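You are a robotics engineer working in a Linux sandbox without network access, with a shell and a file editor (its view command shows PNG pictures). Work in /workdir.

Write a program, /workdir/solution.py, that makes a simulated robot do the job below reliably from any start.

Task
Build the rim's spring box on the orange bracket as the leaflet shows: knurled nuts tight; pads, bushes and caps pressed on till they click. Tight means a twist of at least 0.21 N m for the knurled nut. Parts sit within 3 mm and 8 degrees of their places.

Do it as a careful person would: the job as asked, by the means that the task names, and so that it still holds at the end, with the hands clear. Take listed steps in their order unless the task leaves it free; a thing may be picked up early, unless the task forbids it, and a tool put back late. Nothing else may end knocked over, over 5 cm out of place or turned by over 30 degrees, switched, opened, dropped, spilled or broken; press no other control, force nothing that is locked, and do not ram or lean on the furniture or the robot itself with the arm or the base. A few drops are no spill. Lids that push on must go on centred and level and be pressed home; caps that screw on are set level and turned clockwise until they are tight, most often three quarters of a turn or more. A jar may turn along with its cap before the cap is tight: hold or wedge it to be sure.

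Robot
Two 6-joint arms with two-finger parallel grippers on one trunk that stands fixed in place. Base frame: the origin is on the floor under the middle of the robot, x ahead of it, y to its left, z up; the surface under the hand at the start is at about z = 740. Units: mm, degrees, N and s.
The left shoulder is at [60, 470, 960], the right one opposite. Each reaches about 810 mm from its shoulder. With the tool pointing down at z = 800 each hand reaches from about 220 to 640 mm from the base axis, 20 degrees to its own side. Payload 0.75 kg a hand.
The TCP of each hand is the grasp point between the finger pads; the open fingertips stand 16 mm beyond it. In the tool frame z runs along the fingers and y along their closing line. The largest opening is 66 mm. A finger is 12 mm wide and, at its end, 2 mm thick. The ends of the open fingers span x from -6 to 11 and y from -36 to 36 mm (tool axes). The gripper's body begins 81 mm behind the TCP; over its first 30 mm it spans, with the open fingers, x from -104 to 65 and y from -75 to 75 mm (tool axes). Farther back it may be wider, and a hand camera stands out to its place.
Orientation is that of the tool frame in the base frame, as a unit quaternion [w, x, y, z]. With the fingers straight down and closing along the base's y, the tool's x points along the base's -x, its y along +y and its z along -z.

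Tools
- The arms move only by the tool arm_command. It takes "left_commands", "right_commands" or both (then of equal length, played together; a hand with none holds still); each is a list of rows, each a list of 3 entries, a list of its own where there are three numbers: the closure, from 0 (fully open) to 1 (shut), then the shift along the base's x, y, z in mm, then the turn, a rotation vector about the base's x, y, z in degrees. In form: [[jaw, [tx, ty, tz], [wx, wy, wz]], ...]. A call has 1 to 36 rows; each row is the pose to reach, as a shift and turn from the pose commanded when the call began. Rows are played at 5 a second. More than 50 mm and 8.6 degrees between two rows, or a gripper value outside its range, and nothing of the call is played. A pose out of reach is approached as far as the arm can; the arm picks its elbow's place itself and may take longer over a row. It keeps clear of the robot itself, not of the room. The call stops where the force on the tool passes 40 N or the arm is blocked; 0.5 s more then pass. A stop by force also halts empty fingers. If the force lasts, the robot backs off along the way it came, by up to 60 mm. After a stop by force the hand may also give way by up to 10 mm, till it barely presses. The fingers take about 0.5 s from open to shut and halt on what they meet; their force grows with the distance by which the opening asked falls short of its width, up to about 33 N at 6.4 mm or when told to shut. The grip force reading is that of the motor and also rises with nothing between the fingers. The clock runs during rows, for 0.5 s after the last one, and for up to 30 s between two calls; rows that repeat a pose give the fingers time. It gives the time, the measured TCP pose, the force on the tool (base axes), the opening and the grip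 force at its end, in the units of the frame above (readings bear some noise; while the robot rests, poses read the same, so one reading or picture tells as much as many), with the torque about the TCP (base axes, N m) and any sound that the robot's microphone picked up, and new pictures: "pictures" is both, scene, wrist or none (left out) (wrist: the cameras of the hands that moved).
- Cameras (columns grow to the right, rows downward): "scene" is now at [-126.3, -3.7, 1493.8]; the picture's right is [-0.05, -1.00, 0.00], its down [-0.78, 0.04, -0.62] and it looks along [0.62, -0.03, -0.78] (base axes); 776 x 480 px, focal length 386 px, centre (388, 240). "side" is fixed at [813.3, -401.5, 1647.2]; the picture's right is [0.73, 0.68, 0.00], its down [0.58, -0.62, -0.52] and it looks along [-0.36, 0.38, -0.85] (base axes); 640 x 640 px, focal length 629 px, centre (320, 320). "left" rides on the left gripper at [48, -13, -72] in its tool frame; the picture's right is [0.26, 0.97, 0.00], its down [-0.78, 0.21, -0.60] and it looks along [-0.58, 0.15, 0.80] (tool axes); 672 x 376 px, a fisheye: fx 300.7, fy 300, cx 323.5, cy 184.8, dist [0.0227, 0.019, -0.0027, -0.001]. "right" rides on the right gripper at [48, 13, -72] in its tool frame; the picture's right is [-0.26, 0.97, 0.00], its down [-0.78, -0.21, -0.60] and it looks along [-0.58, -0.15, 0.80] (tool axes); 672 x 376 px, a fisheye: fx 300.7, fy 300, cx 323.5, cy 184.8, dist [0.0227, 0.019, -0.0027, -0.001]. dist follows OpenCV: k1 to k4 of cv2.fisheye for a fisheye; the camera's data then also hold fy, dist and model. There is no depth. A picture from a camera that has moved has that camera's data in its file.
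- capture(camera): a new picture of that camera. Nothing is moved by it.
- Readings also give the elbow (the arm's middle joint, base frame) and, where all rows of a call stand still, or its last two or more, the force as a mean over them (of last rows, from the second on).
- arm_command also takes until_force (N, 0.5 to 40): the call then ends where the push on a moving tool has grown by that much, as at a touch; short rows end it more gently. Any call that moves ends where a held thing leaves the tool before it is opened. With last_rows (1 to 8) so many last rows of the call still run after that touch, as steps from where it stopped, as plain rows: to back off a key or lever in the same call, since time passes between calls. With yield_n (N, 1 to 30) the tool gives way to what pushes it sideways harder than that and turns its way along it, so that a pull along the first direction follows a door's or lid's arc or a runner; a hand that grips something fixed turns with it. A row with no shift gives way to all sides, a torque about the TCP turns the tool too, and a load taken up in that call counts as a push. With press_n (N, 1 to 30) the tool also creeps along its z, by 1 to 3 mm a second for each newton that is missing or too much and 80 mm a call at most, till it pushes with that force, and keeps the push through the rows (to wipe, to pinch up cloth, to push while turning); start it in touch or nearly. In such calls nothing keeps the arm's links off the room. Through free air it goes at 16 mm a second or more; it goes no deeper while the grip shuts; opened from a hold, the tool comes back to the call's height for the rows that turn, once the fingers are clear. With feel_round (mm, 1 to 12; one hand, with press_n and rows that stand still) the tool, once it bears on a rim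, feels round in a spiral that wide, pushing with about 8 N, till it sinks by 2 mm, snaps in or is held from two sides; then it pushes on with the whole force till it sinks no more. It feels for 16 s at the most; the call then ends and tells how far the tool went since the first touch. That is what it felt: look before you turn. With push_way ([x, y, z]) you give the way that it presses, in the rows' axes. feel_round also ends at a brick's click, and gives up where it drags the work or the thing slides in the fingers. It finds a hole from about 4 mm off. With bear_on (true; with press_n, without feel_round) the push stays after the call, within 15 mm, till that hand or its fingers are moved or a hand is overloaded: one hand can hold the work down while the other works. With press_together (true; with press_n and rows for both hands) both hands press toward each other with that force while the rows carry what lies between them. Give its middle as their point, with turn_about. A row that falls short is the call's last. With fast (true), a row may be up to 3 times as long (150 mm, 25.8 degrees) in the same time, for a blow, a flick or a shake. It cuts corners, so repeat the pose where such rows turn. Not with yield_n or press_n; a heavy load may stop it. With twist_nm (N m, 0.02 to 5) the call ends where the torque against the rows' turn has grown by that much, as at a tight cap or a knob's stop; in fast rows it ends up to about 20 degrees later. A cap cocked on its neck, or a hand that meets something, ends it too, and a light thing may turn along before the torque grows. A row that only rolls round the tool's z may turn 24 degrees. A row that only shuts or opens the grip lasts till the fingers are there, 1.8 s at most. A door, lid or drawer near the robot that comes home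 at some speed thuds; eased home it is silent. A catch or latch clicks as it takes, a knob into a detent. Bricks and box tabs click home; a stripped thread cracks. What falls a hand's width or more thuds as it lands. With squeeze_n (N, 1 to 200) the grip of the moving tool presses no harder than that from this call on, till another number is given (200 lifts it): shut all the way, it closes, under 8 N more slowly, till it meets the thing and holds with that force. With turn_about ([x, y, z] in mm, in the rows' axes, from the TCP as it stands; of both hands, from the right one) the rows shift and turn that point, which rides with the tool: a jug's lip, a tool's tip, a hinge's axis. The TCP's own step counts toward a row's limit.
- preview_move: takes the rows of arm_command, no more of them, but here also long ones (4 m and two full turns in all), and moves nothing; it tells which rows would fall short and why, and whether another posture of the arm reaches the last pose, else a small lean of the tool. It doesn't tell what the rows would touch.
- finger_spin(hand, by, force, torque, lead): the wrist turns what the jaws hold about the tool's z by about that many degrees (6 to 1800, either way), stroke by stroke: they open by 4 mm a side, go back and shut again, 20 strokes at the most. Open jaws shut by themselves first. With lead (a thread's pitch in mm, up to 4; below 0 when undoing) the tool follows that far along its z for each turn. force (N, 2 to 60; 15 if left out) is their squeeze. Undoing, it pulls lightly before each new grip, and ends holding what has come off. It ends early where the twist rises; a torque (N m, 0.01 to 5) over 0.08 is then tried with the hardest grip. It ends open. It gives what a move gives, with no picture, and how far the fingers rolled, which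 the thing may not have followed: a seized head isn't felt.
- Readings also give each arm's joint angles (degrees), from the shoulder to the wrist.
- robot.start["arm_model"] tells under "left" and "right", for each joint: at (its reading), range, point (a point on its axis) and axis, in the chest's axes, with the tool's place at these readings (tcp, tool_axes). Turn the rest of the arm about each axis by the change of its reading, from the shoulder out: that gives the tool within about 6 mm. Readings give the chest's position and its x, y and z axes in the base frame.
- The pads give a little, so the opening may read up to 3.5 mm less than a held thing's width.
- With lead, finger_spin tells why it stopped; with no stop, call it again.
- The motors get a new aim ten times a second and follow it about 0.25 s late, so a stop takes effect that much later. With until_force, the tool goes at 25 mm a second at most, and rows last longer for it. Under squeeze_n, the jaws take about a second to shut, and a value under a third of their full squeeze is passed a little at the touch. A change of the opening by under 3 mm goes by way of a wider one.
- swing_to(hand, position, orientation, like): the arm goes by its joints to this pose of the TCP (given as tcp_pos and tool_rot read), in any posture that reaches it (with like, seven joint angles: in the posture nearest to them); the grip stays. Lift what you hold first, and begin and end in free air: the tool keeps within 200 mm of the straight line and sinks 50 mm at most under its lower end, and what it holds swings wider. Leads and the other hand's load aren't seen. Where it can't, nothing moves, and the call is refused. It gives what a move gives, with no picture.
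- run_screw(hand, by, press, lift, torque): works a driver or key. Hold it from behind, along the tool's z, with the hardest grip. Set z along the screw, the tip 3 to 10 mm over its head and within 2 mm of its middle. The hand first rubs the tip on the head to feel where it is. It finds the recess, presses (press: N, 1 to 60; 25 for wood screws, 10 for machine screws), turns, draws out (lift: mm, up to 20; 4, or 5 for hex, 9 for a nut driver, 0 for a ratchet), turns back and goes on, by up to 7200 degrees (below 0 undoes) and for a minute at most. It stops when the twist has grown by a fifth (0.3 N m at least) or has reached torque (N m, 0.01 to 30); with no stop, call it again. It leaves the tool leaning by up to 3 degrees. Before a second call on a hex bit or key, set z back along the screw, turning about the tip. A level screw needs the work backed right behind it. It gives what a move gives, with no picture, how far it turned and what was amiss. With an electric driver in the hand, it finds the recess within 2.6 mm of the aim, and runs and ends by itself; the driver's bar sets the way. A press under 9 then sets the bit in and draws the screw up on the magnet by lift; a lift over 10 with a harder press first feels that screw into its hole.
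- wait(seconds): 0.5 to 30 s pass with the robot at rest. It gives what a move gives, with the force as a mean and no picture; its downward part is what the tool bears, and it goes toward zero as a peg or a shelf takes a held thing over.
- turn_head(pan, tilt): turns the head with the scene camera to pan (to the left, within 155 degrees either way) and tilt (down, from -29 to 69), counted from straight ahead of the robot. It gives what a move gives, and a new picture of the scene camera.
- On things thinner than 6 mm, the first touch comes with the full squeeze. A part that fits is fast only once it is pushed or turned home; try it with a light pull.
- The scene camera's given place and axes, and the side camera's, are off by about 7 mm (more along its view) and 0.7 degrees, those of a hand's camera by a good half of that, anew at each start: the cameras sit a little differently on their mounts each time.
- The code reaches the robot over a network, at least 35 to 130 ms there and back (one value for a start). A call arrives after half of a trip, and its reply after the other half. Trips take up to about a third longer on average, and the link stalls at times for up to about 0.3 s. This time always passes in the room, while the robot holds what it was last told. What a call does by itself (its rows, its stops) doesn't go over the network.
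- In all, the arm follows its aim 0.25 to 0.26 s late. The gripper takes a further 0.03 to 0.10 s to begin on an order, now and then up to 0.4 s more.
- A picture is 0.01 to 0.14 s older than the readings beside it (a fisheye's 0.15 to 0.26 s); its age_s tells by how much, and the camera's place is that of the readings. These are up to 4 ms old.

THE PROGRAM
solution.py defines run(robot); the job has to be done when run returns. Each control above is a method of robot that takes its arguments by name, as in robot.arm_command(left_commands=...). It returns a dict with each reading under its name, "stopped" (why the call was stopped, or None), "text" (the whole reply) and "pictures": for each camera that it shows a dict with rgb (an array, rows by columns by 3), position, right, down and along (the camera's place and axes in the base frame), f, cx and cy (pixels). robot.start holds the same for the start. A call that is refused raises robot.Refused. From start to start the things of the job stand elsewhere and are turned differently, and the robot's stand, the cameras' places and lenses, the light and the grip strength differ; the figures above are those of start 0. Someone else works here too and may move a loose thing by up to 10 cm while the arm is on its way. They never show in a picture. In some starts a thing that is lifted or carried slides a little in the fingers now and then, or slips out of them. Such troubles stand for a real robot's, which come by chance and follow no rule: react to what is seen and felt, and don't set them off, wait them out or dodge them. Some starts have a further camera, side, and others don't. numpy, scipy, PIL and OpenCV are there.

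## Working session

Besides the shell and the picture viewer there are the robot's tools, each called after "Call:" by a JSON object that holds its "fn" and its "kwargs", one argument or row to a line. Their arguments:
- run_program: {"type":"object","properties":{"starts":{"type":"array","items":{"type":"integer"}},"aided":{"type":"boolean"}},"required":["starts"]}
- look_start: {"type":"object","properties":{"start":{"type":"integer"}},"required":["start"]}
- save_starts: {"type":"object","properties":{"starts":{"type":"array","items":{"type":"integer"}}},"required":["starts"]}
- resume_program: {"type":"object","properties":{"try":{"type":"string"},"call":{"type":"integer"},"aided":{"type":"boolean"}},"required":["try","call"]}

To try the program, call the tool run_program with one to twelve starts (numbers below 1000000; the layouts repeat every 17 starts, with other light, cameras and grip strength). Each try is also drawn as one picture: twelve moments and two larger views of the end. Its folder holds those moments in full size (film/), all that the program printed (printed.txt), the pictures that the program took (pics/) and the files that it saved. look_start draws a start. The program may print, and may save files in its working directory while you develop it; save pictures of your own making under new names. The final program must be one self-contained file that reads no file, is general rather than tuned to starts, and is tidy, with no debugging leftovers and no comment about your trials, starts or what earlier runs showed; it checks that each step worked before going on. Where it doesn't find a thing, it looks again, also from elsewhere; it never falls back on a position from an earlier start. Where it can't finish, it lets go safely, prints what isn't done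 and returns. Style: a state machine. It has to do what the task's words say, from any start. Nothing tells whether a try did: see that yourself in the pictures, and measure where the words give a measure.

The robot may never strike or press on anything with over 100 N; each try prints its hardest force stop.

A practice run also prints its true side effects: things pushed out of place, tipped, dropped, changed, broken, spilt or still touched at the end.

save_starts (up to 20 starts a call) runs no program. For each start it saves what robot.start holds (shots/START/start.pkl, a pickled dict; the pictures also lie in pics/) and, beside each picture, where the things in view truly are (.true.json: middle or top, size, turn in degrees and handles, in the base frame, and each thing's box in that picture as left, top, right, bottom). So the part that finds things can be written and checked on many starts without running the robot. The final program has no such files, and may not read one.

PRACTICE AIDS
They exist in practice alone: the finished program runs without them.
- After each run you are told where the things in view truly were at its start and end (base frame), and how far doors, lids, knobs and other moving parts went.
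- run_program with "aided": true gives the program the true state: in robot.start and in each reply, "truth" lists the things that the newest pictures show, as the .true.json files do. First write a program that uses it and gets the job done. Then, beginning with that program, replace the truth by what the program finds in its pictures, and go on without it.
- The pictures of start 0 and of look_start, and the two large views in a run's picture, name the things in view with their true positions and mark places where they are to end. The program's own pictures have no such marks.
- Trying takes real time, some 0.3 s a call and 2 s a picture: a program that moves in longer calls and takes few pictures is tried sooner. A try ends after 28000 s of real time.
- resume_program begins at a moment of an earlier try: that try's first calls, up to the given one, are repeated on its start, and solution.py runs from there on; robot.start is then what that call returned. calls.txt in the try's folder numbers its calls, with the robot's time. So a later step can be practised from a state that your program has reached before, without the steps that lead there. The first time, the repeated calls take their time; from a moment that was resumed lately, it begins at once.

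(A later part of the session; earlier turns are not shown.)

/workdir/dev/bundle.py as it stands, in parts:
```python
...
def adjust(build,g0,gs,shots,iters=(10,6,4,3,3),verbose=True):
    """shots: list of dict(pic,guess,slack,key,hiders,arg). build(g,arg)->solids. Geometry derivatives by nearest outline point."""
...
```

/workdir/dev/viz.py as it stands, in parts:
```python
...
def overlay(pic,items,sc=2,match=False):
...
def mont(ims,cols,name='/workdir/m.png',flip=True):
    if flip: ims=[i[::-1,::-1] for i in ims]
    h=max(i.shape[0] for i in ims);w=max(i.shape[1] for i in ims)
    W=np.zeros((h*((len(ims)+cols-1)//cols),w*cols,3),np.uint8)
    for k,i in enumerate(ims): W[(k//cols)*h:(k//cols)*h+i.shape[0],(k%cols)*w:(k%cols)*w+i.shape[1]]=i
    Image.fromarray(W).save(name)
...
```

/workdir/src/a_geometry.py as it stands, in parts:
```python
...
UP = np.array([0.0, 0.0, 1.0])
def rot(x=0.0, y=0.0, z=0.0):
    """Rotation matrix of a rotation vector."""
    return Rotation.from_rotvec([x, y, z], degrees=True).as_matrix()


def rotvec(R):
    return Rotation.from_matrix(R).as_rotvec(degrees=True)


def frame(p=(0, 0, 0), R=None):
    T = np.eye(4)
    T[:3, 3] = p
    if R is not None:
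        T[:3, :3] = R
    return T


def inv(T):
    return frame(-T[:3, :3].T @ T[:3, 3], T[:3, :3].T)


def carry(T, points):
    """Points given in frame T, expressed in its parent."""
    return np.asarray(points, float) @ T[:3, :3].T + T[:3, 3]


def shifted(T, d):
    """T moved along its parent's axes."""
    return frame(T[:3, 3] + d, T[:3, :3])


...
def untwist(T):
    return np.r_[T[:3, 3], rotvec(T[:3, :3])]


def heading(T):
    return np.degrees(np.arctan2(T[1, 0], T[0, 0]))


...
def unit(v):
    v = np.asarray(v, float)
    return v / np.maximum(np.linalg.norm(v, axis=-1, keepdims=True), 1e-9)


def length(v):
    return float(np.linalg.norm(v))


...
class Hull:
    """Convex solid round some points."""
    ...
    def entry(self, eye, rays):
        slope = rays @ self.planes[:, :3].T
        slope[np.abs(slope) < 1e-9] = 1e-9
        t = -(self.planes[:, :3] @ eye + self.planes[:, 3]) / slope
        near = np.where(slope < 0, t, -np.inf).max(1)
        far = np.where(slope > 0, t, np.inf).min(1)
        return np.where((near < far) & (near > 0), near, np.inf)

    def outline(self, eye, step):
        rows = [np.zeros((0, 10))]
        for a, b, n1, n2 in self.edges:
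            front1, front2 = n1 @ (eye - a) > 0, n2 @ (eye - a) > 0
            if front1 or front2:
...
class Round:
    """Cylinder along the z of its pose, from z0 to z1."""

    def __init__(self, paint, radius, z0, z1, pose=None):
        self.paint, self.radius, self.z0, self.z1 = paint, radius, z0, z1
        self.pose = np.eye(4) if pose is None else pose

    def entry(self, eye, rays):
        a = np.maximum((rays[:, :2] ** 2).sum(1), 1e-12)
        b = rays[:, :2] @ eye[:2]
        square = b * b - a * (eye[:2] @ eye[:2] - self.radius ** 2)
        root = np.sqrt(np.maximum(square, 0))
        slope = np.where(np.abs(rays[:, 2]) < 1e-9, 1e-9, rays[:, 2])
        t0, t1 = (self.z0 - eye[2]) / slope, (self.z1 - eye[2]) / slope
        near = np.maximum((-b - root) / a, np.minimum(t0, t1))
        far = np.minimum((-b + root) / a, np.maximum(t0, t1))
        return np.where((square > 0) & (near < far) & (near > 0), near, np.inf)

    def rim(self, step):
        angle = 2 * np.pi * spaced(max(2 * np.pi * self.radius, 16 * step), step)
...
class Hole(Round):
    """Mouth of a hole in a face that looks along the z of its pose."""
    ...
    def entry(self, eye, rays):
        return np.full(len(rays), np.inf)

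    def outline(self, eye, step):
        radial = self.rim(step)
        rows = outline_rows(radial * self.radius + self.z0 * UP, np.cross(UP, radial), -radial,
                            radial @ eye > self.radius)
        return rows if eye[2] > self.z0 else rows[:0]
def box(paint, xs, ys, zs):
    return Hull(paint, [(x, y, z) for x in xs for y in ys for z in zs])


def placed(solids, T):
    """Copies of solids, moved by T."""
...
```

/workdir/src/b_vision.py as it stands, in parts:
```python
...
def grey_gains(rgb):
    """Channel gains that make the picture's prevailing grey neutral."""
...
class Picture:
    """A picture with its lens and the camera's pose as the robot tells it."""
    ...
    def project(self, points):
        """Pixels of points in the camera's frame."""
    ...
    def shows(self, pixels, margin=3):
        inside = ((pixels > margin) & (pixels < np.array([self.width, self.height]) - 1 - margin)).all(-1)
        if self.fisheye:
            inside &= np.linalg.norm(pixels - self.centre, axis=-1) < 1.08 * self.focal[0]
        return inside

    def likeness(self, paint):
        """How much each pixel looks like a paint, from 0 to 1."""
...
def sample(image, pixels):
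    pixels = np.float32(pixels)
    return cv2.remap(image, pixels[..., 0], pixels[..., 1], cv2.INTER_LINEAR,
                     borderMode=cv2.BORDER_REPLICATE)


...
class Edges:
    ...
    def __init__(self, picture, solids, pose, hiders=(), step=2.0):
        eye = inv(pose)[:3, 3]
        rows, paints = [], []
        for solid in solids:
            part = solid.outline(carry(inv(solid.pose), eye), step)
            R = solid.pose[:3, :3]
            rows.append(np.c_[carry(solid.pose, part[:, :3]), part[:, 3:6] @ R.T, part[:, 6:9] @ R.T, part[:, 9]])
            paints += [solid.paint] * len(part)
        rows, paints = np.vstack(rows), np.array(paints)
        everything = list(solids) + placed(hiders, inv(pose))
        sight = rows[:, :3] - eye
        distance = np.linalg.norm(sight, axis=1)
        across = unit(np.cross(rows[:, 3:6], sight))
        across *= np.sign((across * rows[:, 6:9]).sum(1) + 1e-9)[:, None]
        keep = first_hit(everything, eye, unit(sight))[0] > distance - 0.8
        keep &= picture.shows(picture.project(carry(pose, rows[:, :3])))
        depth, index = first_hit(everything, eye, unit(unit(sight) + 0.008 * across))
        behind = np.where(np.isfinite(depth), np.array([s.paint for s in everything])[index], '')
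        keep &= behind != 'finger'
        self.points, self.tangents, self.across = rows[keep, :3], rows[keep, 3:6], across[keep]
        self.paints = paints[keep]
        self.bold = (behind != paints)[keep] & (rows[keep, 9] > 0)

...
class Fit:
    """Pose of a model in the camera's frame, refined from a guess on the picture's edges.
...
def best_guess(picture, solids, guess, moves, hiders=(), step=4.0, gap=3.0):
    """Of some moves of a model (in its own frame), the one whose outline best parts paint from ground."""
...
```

View /workdir/m.png

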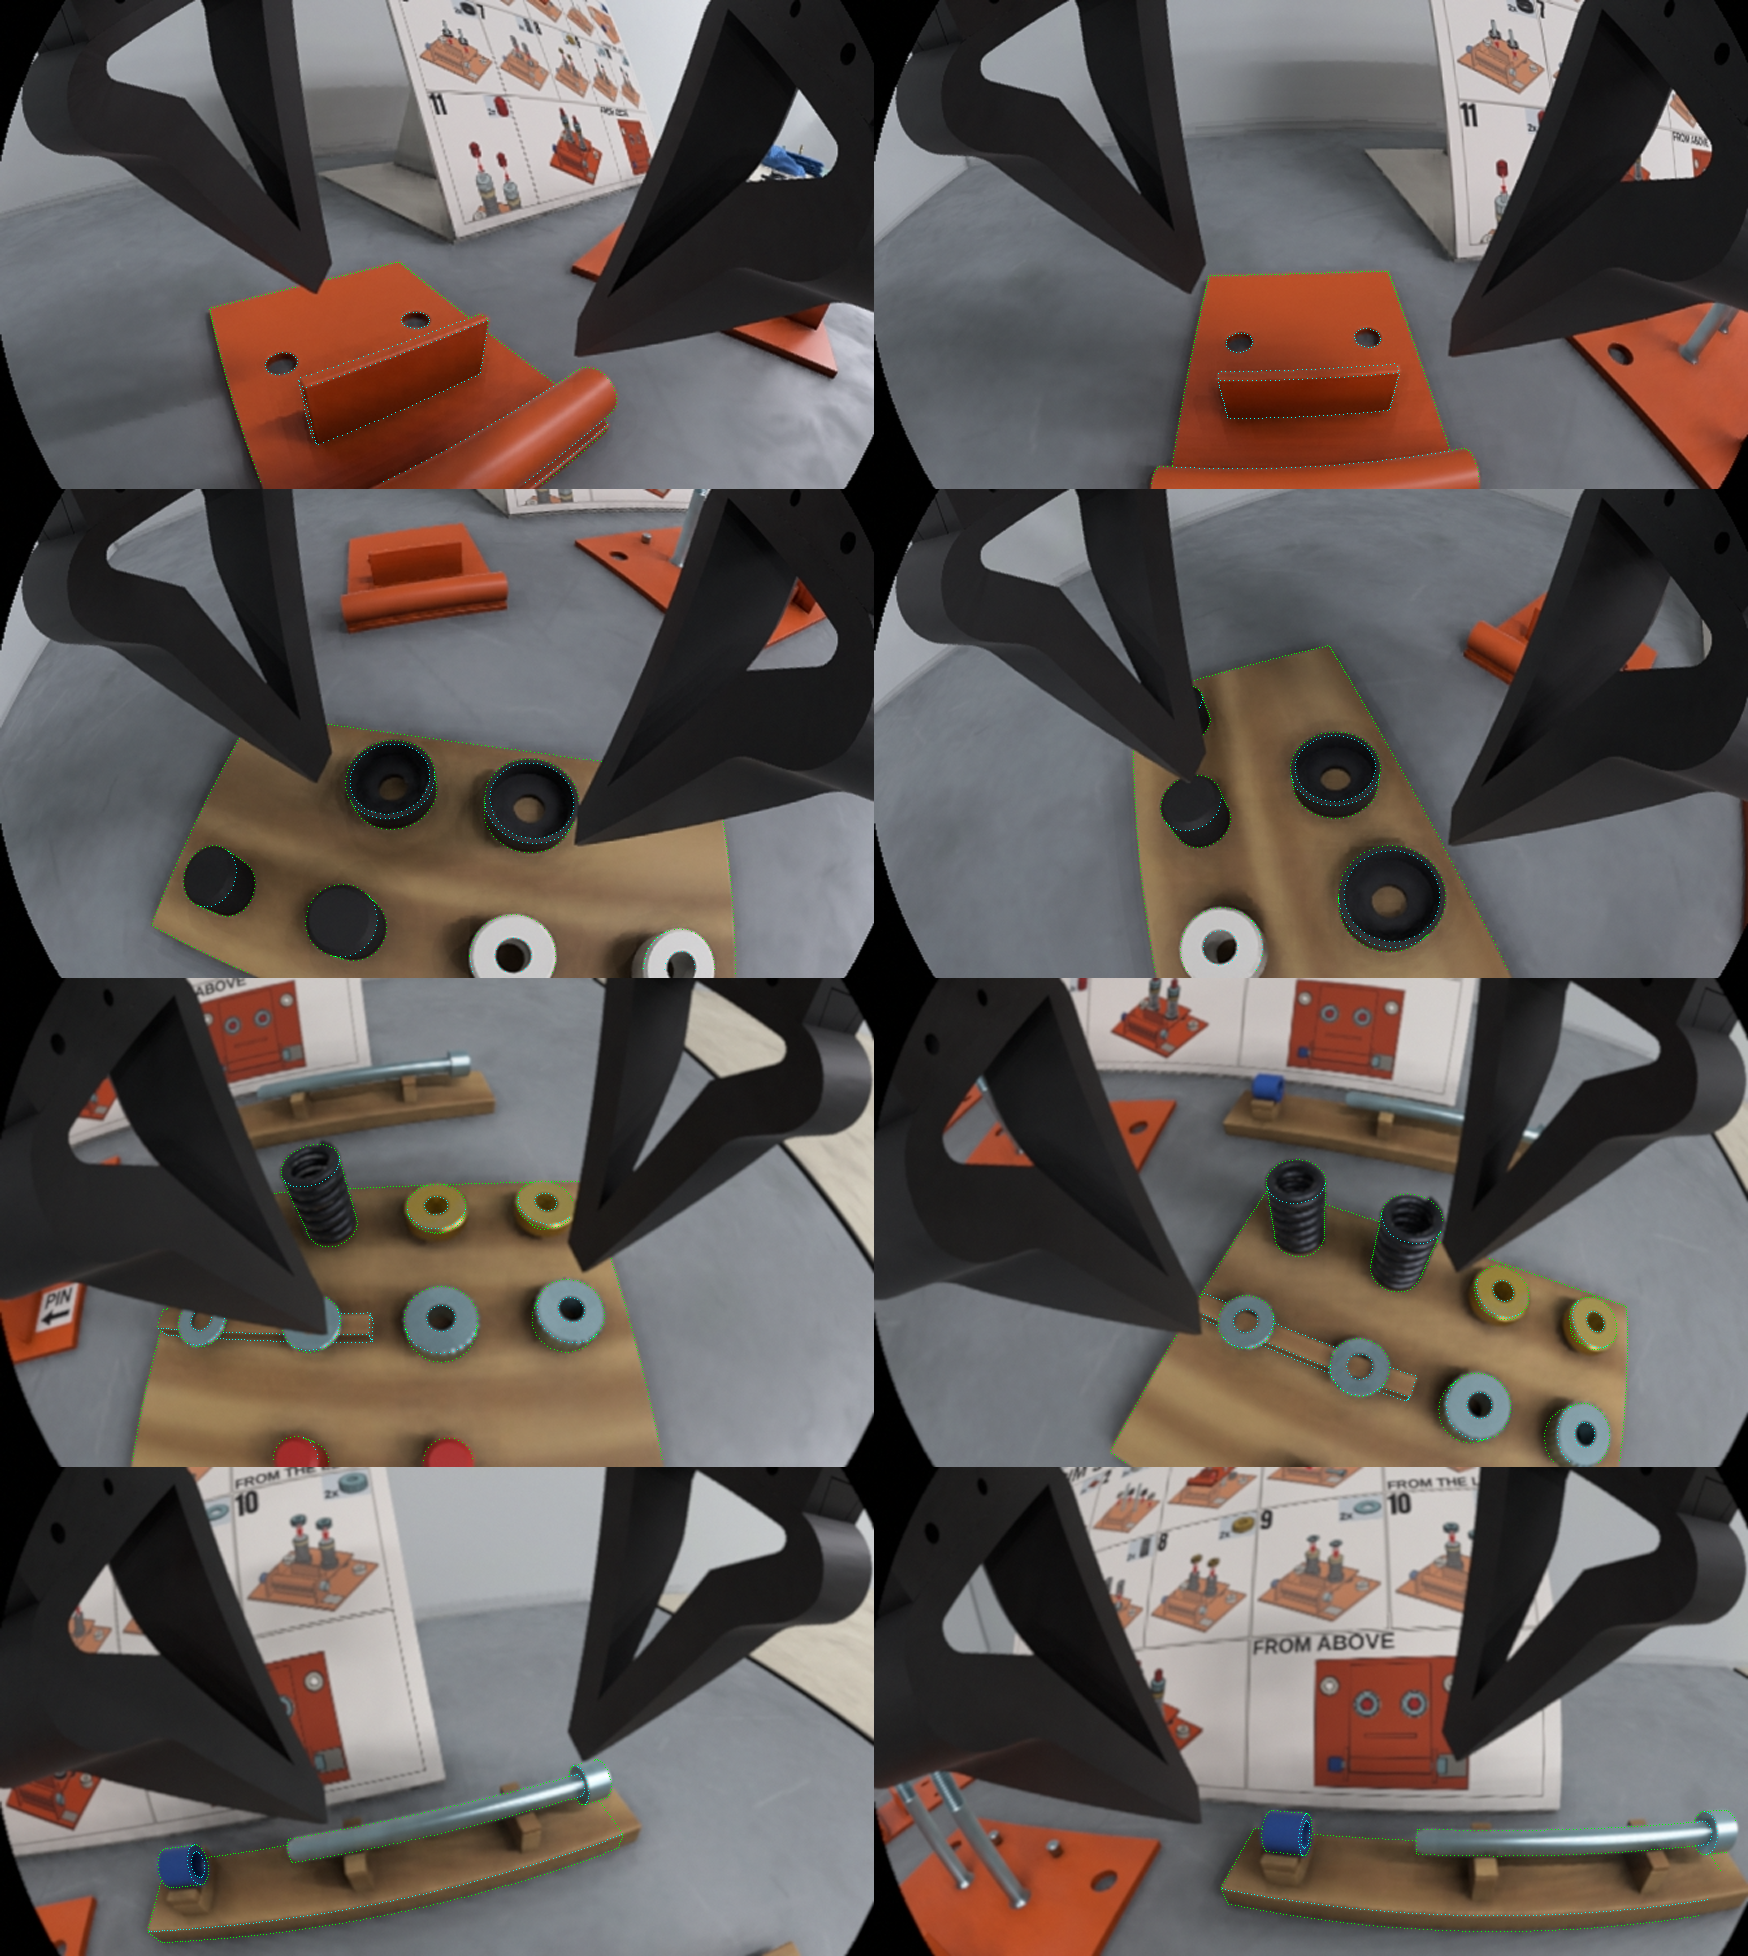

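```bash
cd /workdir
cd dev; cat > tab.py <<'E'
from viz import *
ims=[]
for s in (0,3,6,13):
    st=pickle.load(open(f'../shots/{s}/start.pkl','rb')); row=[]
    for c in ('side','scene'):
        p=Picture(st['pictures'][c],np.ones(3))
        X,Y=np.meshgrid(np.arange(900,50,-2.),np.arange(550,-550,-2.),indexing='ij')
        px=p.project(carry(inv(p.told),np.stack([X,Y,0*X+740],-1)))
        im=sample(p.data['rgb'],px); im=(255*(im/255.)**.7).astype(np.uint8)
        for x in (100,200,300): im[(900-x)//2,::4]=(255,0,0)
        row.append(im)
    ims+=row
mont(ims[::2]+ims[1::2],4,flip=False)
E
python3 tab.py
```

```text
(no output)
```

View /workdir/m.png

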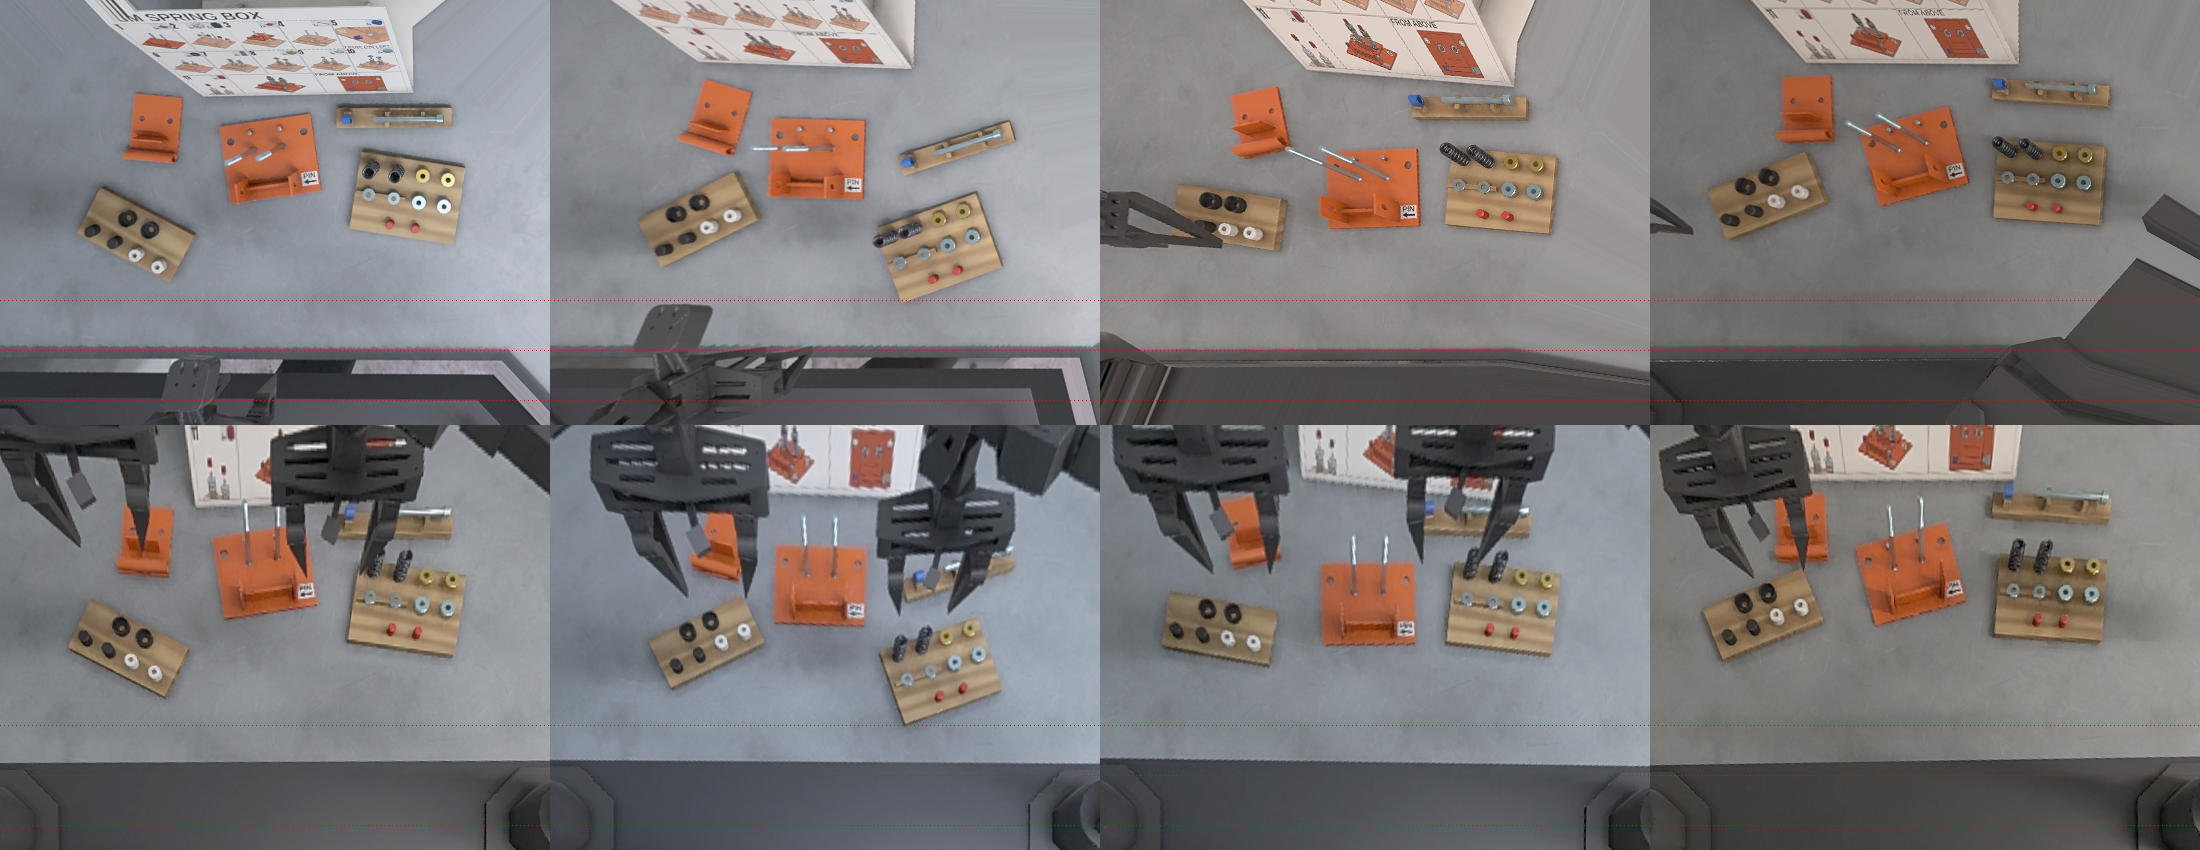

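```bash
cd /workdir
cd src; python3 - <<'E'
s=open('a_geometry.py').read()
s=s.replace('''        return np.where((near < far) & (near > 0), near, np.inf)

''','''        return np.where((near < far) & (near > 0), near, np.inf)

    def distance(self, points):
        return (points @ self.planes[:, :3].T + self.planes[:, 3]).max(-1)

''',1)
s=s.replace('''    """Cylinder along the z of its pose, from z0 to z1."""

    def __init__(self, paint, radius, z0, z1, pose=None):
        self.paint, self.radius, self.z0, self.z1 = paint, radius, z0, z1
''','''    """Cylinder along the z of its pose, from z0 to z1; one can look into its top within mouth."""

    def __init__(self, paint, radius, z0, z1, pose=None, mouth=0.0):
        self.paint, self.radius, self.z0, self.z1, self.mouth = paint, radius, z0, z1, mouth
''')
s=s.replace('''        return np.where((square > 0) & (near < far) & (near > 0), near, np.inf)

''','''        beside_mouth = np.linalg.norm(eye[:2] + near[:, None] * rays[:, :2], axis=1) >= self.mouth
        return np.where((square > 0) & (near < far) & (near > 0) & beside_mouth, near, np.inf)

    def distance(self, points):
        return np.maximum(np.linalg.norm(points[..., :2], axis=-1) - self.radius,
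                          np.maximum(self.z0 - points[..., 2], points[..., 2] - self.z1))

''',1)
s=s.replace('''        return np.full(len(rays), np.inf)

''','''        return np.full(len(rays), np.inf)

    def distance(self, points):
        return np.full(points.shape[:-1], np.inf)

''',1)
s+='''

def clearance(solids, points):
    """Least distance from the solids to each set of points (the last but one axis)."""
    return np.min([s.distance(carry(inv(s.pose), points)).min(-1) for s in solids], 0)
'''
open('a_geometry.py','w').write(s)
s=open('b_vision.py').read()
s=s.replace("""        keep &= behind != 'finger'
""","""        keep &= (behind != 'finger') | ~np.isin(paints, ('black', 'finger'))
""")
open('b_vision.py','w').write(s)
E
cat > c_kit.py <<'E'
from b_vision import *  #dev

# ----------------------------------------------------------------------------
# The kit's shapes. Each thing's frame has x away from the robot, y to the left and z up,
# with its origin under its middle; the rocker shares the bracket's x and y.
# ----------------------------------------------------------------------------

TABLE_Z = 740.0
STUD_TOP = 108.0
STUDS = [(22.0, 28.0), (22.0, -28.0)]
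PEGS = [(58.0, 30.0), (58.0, -30.0)]
CORNER_HOLES = [(45.0, 74.0), (45.0, -74.0)]
HINGE = np.array([-50.0, 0.0, 31.6])
ROCKER_SEAT = 20.0
TO_LEFT, TO_RIGHT = rot(x=-90), rot(x=90)


def bracket_solids():
    solids = [box('orange', (-78, 78), (-92, 92), (0, 4)), box('orange', (-53.2, -47.2), (-50, 50), (4, 20))]
    for side, way in ((1, TO_LEFT), (-1, TO_RIGHT)):
        solids += [box('orange', (-70, -30.2), (50 * side, 54 * side), (4, 47.2)),
                   Hole('orange', 5.7, 54, frame(HINGE, way)), Hole('orange', 5.7, -50, frame(HINGE, way))]
    solids += [Hole('orange', 7.1, 4, frame((x, y, 0))) for x, y in CORNER_HOLES]
    solids += [Round('steel', 4.8, 6, STUD_TOP - 0.8, frame((x, y, 0))) for x, y in STUDS]
    return solids + [Round('steel', 3.4, 4, 11.6, frame((x, y, 0))) for x, y in PEGS]


def rocker_solids():
    axis = HINGE - ROCKER_SEAT * UP
    return ([box('orange', (-59.5, 70), (-48, 48), (0, 4)), box('orange', (-16.7, -12.7), (-30, 30), (4, 28)),
             Round('orange', 9, -48, 48, frame(axis, TO_LEFT))]
            + [Hole('orange', 6, 48, frame(axis, way)) for way in (TO_LEFT, TO_RIGHT)]
            + [Hole('orange', 5.8, 4, frame((x, y, 0))) for x, y in STUDS])


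SITE_SHAPES = {
    'bracket': bracket_solids(),
    'rocker': rocker_solids(),
    'right tray': [box('wood', (-76.7, 76.7), (-104, 104), (0, 12)), box('wood', (-5, 4), (2, 99), (12, 20))],
    'left tray': [box('wood', (-51.7, 51.7), (-104, 104), (0, 12))],
    'rack': [box('wood', (-20, 20), (-86, 146), (0, 12))],
}


class Kind:
    """A sort of small part: its shape along its own z, and its places on a tray.

    grip is the height of the fingertips over the part's lower end when it is held.
    """

    def __init__(self, solids, radius, height, grip, tray, slots):
        self.solids, self.radius, self.height, self.grip = solids, radius, height, grip
        self.tray, self.slots = tray, slots
        self.paint = solids[0].paint


def upright(x, ys, z=12.0):
    return [frame((x, y, z)) for y in ys]


KINDS = {
    'bush': Kind([Round('white', 6.8, 0, 4), Round('white', 12, 4, 13.5), Hole('white', 5, 14)],
                 12, 14, 7.0, 'left tray', upright(-26, (-75, -25))),
    'pad': Kind([Round('black', 11, 0, 14.5)], 11, 16, 8.0, 'left tray', upright(-26, (25, 75))),
    'cup': Kind([Round('black', 16, 0, 9.7, mouth=14), Hole('black', 14.2, 9.7), Hole('black', 6, 2.5)],
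                16, 10, 3.5, 'left tray', upright(26, (-25, 25))),
    'spring': Kind([Round('black', 12.4, 0, 41.5)], 13, 45, 22.0, 'right tray', upright(53.3, (75, 25))),
    'keeper': Kind([Round('brass', 8, 0, 6), Round('brass', 13.7, 6, 12.5), Hole('brass', 5.3, 13)],
                   14, 13, 6.5, 'right tray', upright(53.3, (-25, -75))),
    'washer': Kind([Round('steel', 11.8, 0, 2), Hole('steel', 5.3, 2)],
                   12, 2, -2.0, 'right tray', upright(-0.5, (75, 25), 20.0)),
    'nut': Kind([Round('steel', 13.7, 0, 11.5), Hole('steel', 5.2, 12)],
                14, 12, 3.0, 'right tray', upright(-0.5, (-25, -75))),
    'thread cap': Kind([Round('red', 8, 0, 13.8)], 8, 15, 5.0, 'right tray', upright(-52.3, (25, -25))),
    'pin': Kind([Round('steel', 8.9, 0, 10.5), Round('steel', 4.9, 10.5, 135)],
                9, 136, None, 'rack', [frame((0, -68, 30), TO_LEFT)]),
    'pin cap': Kind([Round('blue', 8.8, 0, 16), Hole('blue', 5.4, 0, frame(R=rot(x=180)))],
                    9, 17, None, 'rack', [frame((0, 111.5, 30), TO_LEFT)]),
}

# ----------------------------------------------------------------------------
# The robot's shape
# ----------------------------------------------------------------------------

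SHOULDERS = {'left': np.array([60.0, 470.0, 960.0]), 'right': np.array([60.0, -470.0, 960.0])}
HAND_LENGTH = 199.7
FULL_OPENING = 66.0
TIP = np.array([4.3, 0.0, 16.0])
DOWN = np.diag([-1.0, 1.0, -1.0])
ROOM = [box('table', (170, 1200), (-900, 900), (TABLE_Z - 50, TABLE_Z)),
        box('table', (-200, 192), (-700, 700), (TABLE_Z, TABLE_Z + 84))]


def finger_corners(gap):
    """Corners of each finger's wedge and of its root, in the tool's frame."""
    wedge = ([(x, out, 16) for x in (-0.7, 9.3) for out in (0, 1.7)]
             + [(x, out, -32) for x in (-18, 18.8) for out in (0, 18)])
    root = [(x, out, z) for x in (-20, 20) for out, z in ((0, -32), (26, -32), (38, -44), (38, -70), (0, -70))]
    return [np.array([(x, side * (gap / 2 + 0.1 + 0.1 * (16 - z) + out), z) for x, out, z in piece])
            for piece in (wedge, root) for side in (1, -1)]


def fingers(gap):
    """The two wedges, then the two roots."""
    return [Hull('finger', corners) for corners in finger_corners(gap)]


def gripper_points(side, gap):
    """Points all over the gripper, to check what it would touch."""
    def lattice(*spans):
        axes = [np.linspace(a, b, 2 + int((b - a) / 9)) for a, b in spans]
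        return np.stack(np.meshgrid(*axes), -1).reshape(-1, 3)

    lens = -14 if side == 'left' else 14
    points = [lattice((-30, 30), (-75, 75), (-81, -81)), lattice((-104, -30), (-23, 23), (-81, -81)),
              lattice((38, 66), (lens - 13, lens + 13), (-80, -67))]
    for corners in finger_corners(gap):
        first, second = np.triu_indices(len(corners), 1)
        points += [corners] + [corners[first] * t + corners[second] * (1 - t) for t in (0.25, 0.5, 0.75)]
    return np.vstack(points)


def pointing(roll, lean=0.0, cant=0.0):
    """Tool axes: fingers down, leaning along the camera's view, canted toward the tool's y, then turned."""
    return rot(z=roll) @ rot(x=cant) @ rot(y=-lean) @ DOWN


def tool_at(tip, R):
    """The tool's pose that has the middle of the fingertips at a point."""
    return frame(np.asarray(tip, float) - R @ TIP, R)


def stretch(side, T):
    """Distance from the shoulder to the wrist."""
    return length(T[:3, 3] - HAND_LENGTH * T[:3, 2] - SHOULDERS[side])


def outward(side, point):
    """Heading from the shoulder to a point."""
    away = np.asarray(point)[:2] - SHOULDERS[side][:2]
    return np.degrees(np.arctan2(away[1], away[0]))
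E
cat > d_arm.py <<'E'
from c_kit import *  #dev

# ----------------------------------------------------------------------------
# Arms
# ----------------------------------------------------------------------------

FULL_STRETCH = 602.0


class Trouble(Exception):
    """A step did not work out."""


class Link:
    """The robot and its latest readings."""

    def __init__(self, robot):
        self.robot = robot
        self.latest = robot.start

    def call(self, control, **arguments):
        try:
            reply = getattr(self.robot, control)(**arguments)
        except self.robot.Refused as refusal:
            raise Trouble(f'{control} was refused: {refusal}') from None
        if 'time' in reply:
            self.latest = reply
        return reply


def between(a, b, share):
    turn = rot(*(rotvec(b[:3, :3] @ a[:3, :3].T) * share))
    return frame(a[:3, 3] + (b[:3, 3] - a[:3, 3]) * share, turn @ a[:3, :3])


class Hand:
    """One arm, in the frame of its own readings.

    Its joints stick, so where it comes to rest depends on the way it came. aim is where the
    present command leaves it after a downward approach; settle() makes such approaches.
    """

    def __init__(self, link, side):
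        self.link, self.side = link, side
        self.aim = self.pose
        self.opening = FULL_OPENING
        data = link.latest['pictures'][side]
        self.gains = grey_gains(data['rgb'])
        self.told_mount = inv(Picture(data, self.gains).told) @ self.pose
        self.mount = self.told_mount
        self.skew = np.eye(3)
        self.bearings = {}

    def reading(self, name):
        return self.link.latest[f'{self.side}_{name}']

    @property
    def pose(self):
        w, x, y, z = self.reading('tool_rot')
        return frame(self.reading('tcp_pos'), Rotation.from_quat([x, y, z, w]).as_matrix())

    @property
    def gap(self):
        return self.reading('finger_gap')

    def within_reach(self, T):
        """T, drawn in toward the shoulder if the arm is too short for it."""
        wrist = T[:3, 3] - HAND_LENGTH * T[:3, 2] - SHOULDERS[self.side]
        excess = length(wrist[:2]) - np.sqrt(max(FULL_STRETCH ** 2 - wrist[2] ** 2, 0))
        return shifted(T, -max(excess, 0) * unit(wrist * [1, 1, 0]))

    def play(self, poses, **options):
        """One row for each pose."""
        jaw = float(np.clip(1 - self.opening / FULL_OPENING, 0, 1))
        for first in range(0, len(poses), 36):
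            part = poses[first:first + 36]
            rows = [[jaw, (T[:3, 3] - self.aim[:3, 3]).tolist(),
                     rotvec(T[:3, :3] @ self.aim[:3, :3].T).tolist()] for T in part]
            reply = self.link.call('arm_command', **{f'{self.side}_commands': rows}, **options)
            self.aim = self.pose if reply['stopped'] else part[-1]
            if reply['stopped']:
                break
        return reply

    def path(self, stops, pace):
        """Rows through some poses, at most pace mm apart."""
        rows, last = [], self.aim
        for stop in stops:
            step = untwist(inv(last) @ stop)
            count = int(max(length(step[:3]) / pace, length(step[3:]) / 7.5)) + 1
            rows += [self.within_reach(between(last, stop, (k + 1) / count)) for k in range(count)]
            last = stop
        return rows

    def move(self, *stops, pace=36.0, rest=0):
        rows = self.path(stops, pace)
        reply = self.play(rows + rows[-1:] * rest)
        if reply['stopped']:
            raise Trouble(f"the {self.side} arm was stopped: {reply['stopped']}")
        return reply

    def settle(self, goal, within=1.0, height=1.5, tries=6, via=(), sway=1.0):
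        """Come down on a pose, again and again until the readings agree with it; gives the miss."""
        back = rot(z=outward(self.side, goal[:3, 3])) @ np.array([-5.0 * sway, 5.0 * sway, 24.0])
        for attempt in range(tries):
            rows = self.path([*via, shifted(goal, back)], 36.0)
            rows += rows[-1:] + [self.within_reach(shifted(goal, back * k)) for k in (0.7, 0.45, 0.2, 0, 0)]
            if self.play(rows)['stopped']:
                raise Trouble(f'the {self.side} arm was stopped on its way down')
            self.aim = between(self.aim, self.pose, 0.6 if attempt else 1.0)
            miss = self.pose[:3, 3] + self.pose[:3, :3] @ TIP - carry(goal, TIP)
            if length(miss[:2]) < within * (1 + 0.15 * attempt) and abs(miss[2]) < height:
                break
            via = ()
        return miss

    def jaws(self, opening, rows=3, **options):
        self.opening = opening
        return self.play([self.aim] * rows, **options)

    def photograph(self):
        """A picture from the hand's camera, and the tool's pose as read at that moment."""
        picture = Picture(self.link.call('capture', camera=self.side)['pictures'][self.side], self.gains)
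        return picture, picture.told @ self.told_mount

    def fingers_in_view(self):
        return placed(fingers(self.gap), self.mount)

    def calibrate(self):
        """Find how the camera really sits, from the outline of the open fingers."""
        picture, _ = self.photograph()
        shape = fingers(FULL_OPENING)
        moves = [frame((x, y, z)) for x in range(-12, 13, 2) for y in range(-10, 11, 2) for z in range(-14, 15, 2)]
        guess, _ = best_guess(picture, shape[:2], self.told_mount, moves, placed(shape[2:], self.told_mount))
        fit = Fit(picture, shape[:2], guess, (5, 5, 5, 0.35, 0.35, 0.35), placed(shape[2:], guess),
                  reaches=(8, 6, 4, 3), step=1.0)
        self.mount = fit.pose
        return fit.share > 0.75


class Bearing:
    """How one hand's readings relate to a site: where it stands, and how the tool is skewed there."""

    def __init__(self, place, skew):
        self.place, self.skew = place, skew

    def local(self, read):
        return inv(self.place) @ frame(read[:3, 3], self.skew @ read[:3, :3])

    def read(self, local):
        T = self.place @ local
        return frame(T[:3, 3], self.skew.T @ T[:3, :3])

    def learn(self, read, local, site_heading=None):
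        """Take in that the tool is at local while it reads as read."""
        whole = local[:3, :3] @ read[:3, :3].T
        if site_heading is None:
            site_heading = heading(self.skew) - heading(whole)
        level = rot(z=site_heading)
        self.skew = level @ whole
        self.place = frame(read[:3, 3] - level @ local[:3, 3], level)
E
cat > e_world.py <<'E'
from d_arm import *  #dev

# ----------------------------------------------------------------------------
# Where things are
# ----------------------------------------------------------------------------

class Part:
    """A small part: the site that it lies on or is fitted to, and its pose there."""

    def __init__(self, name, site, pose):
        self.name, self.kind, self.site, self.pose = name, KINDS[name], site, pose


def top_view(picture, paint, height, cell):
    """Likeness to a paint on a level grid over the table, and the grid's x and y."""
    xs, ys = np.arange(190, 860, cell), np.arange(-540, 541, cell)
    grid = np.stack(np.meshgrid(xs, ys, [TABLE_Z + height], indexing='ij'), -1)[:, :, 0]
    pixels = picture.project(carry(inv(picture.told), grid))
    return sample(picture.likeness(paint), pixels) * np.float32(picture.shows(pixels)), grid


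def find_slab(picture, slab, taken):
    """Best place for a site's base plate in the head's picture, away from the plates already taken."""
    cell, border = 4, 14
    corners = np.array([end for edge in slab.edges for end in edge[:2]])
    low, high = corners.min(0), corners.max(0)
    view, grid = top_view(picture, slab.paint, high[2], cell)
    for other in taken:
        flat = carry(inv(other.pose), grid) * [1, 1, 0] + UP
        view[other.distance(flat) < 8] = 0
    span = np.arange(-42, 43) * cell
    patch = np.stack(np.meshgrid(span, span, [1.0], indexing='ij'), -1)[:, :, 0]
    best = (-np.inf, None)
    for angle in range(-60, 61, 3):
        local = patch @ rot(z=angle)
        outside = np.maximum(low - local, local - high)[..., :2].max(-1)
        inner, ring = outside < 0, (outside > 2) & (outside < border)
        score = cv2.filter2D(view, -1, np.float32(inner / inner.sum() - ring / ring.sum()),
                             borderType=cv2.BORDER_CONSTANT)
        peak = np.unravel_index(np.argmax(score), score.shape)
        if score[peak] > best[0]:
            best = (score[peak], frame((*grid[peak][:2], TABLE_Z), rot(z=angle)))
    return best


class World:
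    """The sites (bracket, rocker, trays, rack) as the head sees them, and the parts on them."""

    def __init__(self, link):
        self.link = link
        self.gains = grey_gains(link.latest['pictures']['scene']['rgb'])
        self.places = {}
        self.parts = [Part(name, kind.tray, slot) for name, kind in KINDS.items() for slot in kind.slots]
        self.rocker_fitted = False

    def solids(self, site, without=None):
        solids = list(SITE_SHAPES[site])
        if site == 'bracket' and self.rocker_fitted:
            solids += placed(SITE_SHAPES['rocker'], frame(ROCKER_SEAT * UP))
        for part in self.parts:
            if part.site == site and part is not without:
                solids += placed(part.kind.solids, part.pose)
        return solids

    def around(self, site, without=None):
        """Everything that stands on the table, in one site's frame."""
        back = inv(self.places[site])
        return [solid for name, place in self.places.items()
                for solid in placed(self.solids(name, without), back @ place)] + placed(ROOM, back)

    def head_picture(self, pan=0.0, tilt=48.0):
        self.link.call('turn_head', pan=pan, tilt=tilt)
        return Picture(self.link.call('capture', camera='scene')['pictures']['scene'], self.gains)

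    def survey(self, picture):
        """Find the sites in a picture of the head's; gives those that are missing."""
        taken, missing = [], []
        for site, shape in SITE_SHAPES.items():
            if site == 'rocker' and self.rocker_fitted:
                continue
            score, place = find_slab(picture, shape[0], taken)
            if score < 0.3:
                missing.append(site)
                continue
            fit = Fit(picture, self.solids(site), inv(picture.told) @ place, (6, 6, 0, 0, 0, 4),
                      reaches=(4, 3, 2), step=4.0)
            self.places[site] = picture.told @ fit.pose
            taken += placed(shape[:1], self.places[site])
        return missing

    def bearing(self, hand, site):
        if site not in hand.bearings:
            hand.bearings[site] = Bearing(self.places[site], hand.skew)
        return hand.bearings[site]

    def sight(self, hand, site, picture, read, held=(), without=None, doubt=4.0):
        """Fit a site to a hand's picture and learn from it; gives the site's pose in the camera's frame.

        doubt is how far (mm) the site may be from where the hand expects it.
        """
        bearing = self.bearing(hand, site)
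        solids = self.solids(site, without)
        hiders = hand.fingers_in_view() + placed(held, hand.mount)
        expected = hand.mount @ inv(bearing.local(read))
        for doubt in (doubt, max(30.0, doubt)):
            steps = np.linspace(-doubt, doubt, 2 * int(np.ceil(doubt / 2.5)) + 1)
            turns = (0,) if doubt < 10 else (-9, -6, -3, 0, 3, 6, 9)
            moves = [frame((x, y, 0), rot(z=a)) for a in turns for x in steps for y in steps]
            guess, _ = best_guess(picture, solids, expected, moves, hiders, step=6.0)
            tilt = 0.7 if doubt < 10 else 3.0
            fit = Fit(picture, solids, guess, (4 + tilt, 4 + tilt, 2 + 2 * tilt, tilt, tilt, 2), hiders,
                      reaches=(8, 5, 3, 3) if doubt < 10 else (16, 12, 8, 5, 3, 3))
            if fit.share > 0.5 and fit.count > 40:
                break
        else:
            return None
        self.last_fit = fit  #dev
        first = bearing.place is self.places[site]
        bearing.learn(read, inv(fit.pose) @ hand.mount, heading(bearing.place) if first else None)
        hand.skew = bearing.skew
        return fit.pose
E
cd ../dev; cat > t_survey.py <<'E'
from viz import *
from e_world import *
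class L: pass
import json,glob
ims=[]
d=pickle.load(open('../runs/003_start0/s0.pkl','rb'))
l=L(); l.latest=pickle.load(open('../shots/0/start.pkl','rb'))
w=World(l); p=Picture(d['pic'],w.gains); import time; t=time.time(); print(w.survey(p),time.time()-t)
for k,T in w.places.items(): print(k,T[:3,3],heading(T))
im=overlay(p,[(w.solids(k),inv(p.told)@T) for k,T in w.places.items()],3)[400:950,550:1650]
mont([im],1,flip=False)
E
python3 t_survey.py
```

```text
[] 1.6700353622436523
bracket [601.63  21.74 740.  ] 8.18247930193616
rocker [658.95 257.87 740.  ] -4.254420712905465
right tray [ 525.11 -258.68  740.  ] -8.427179339427768
left tray [448.78 290.94 740.  ] -25.74026537191165
rack [ 691.38 -262.76  740.  ] 0.5109669658237557
```

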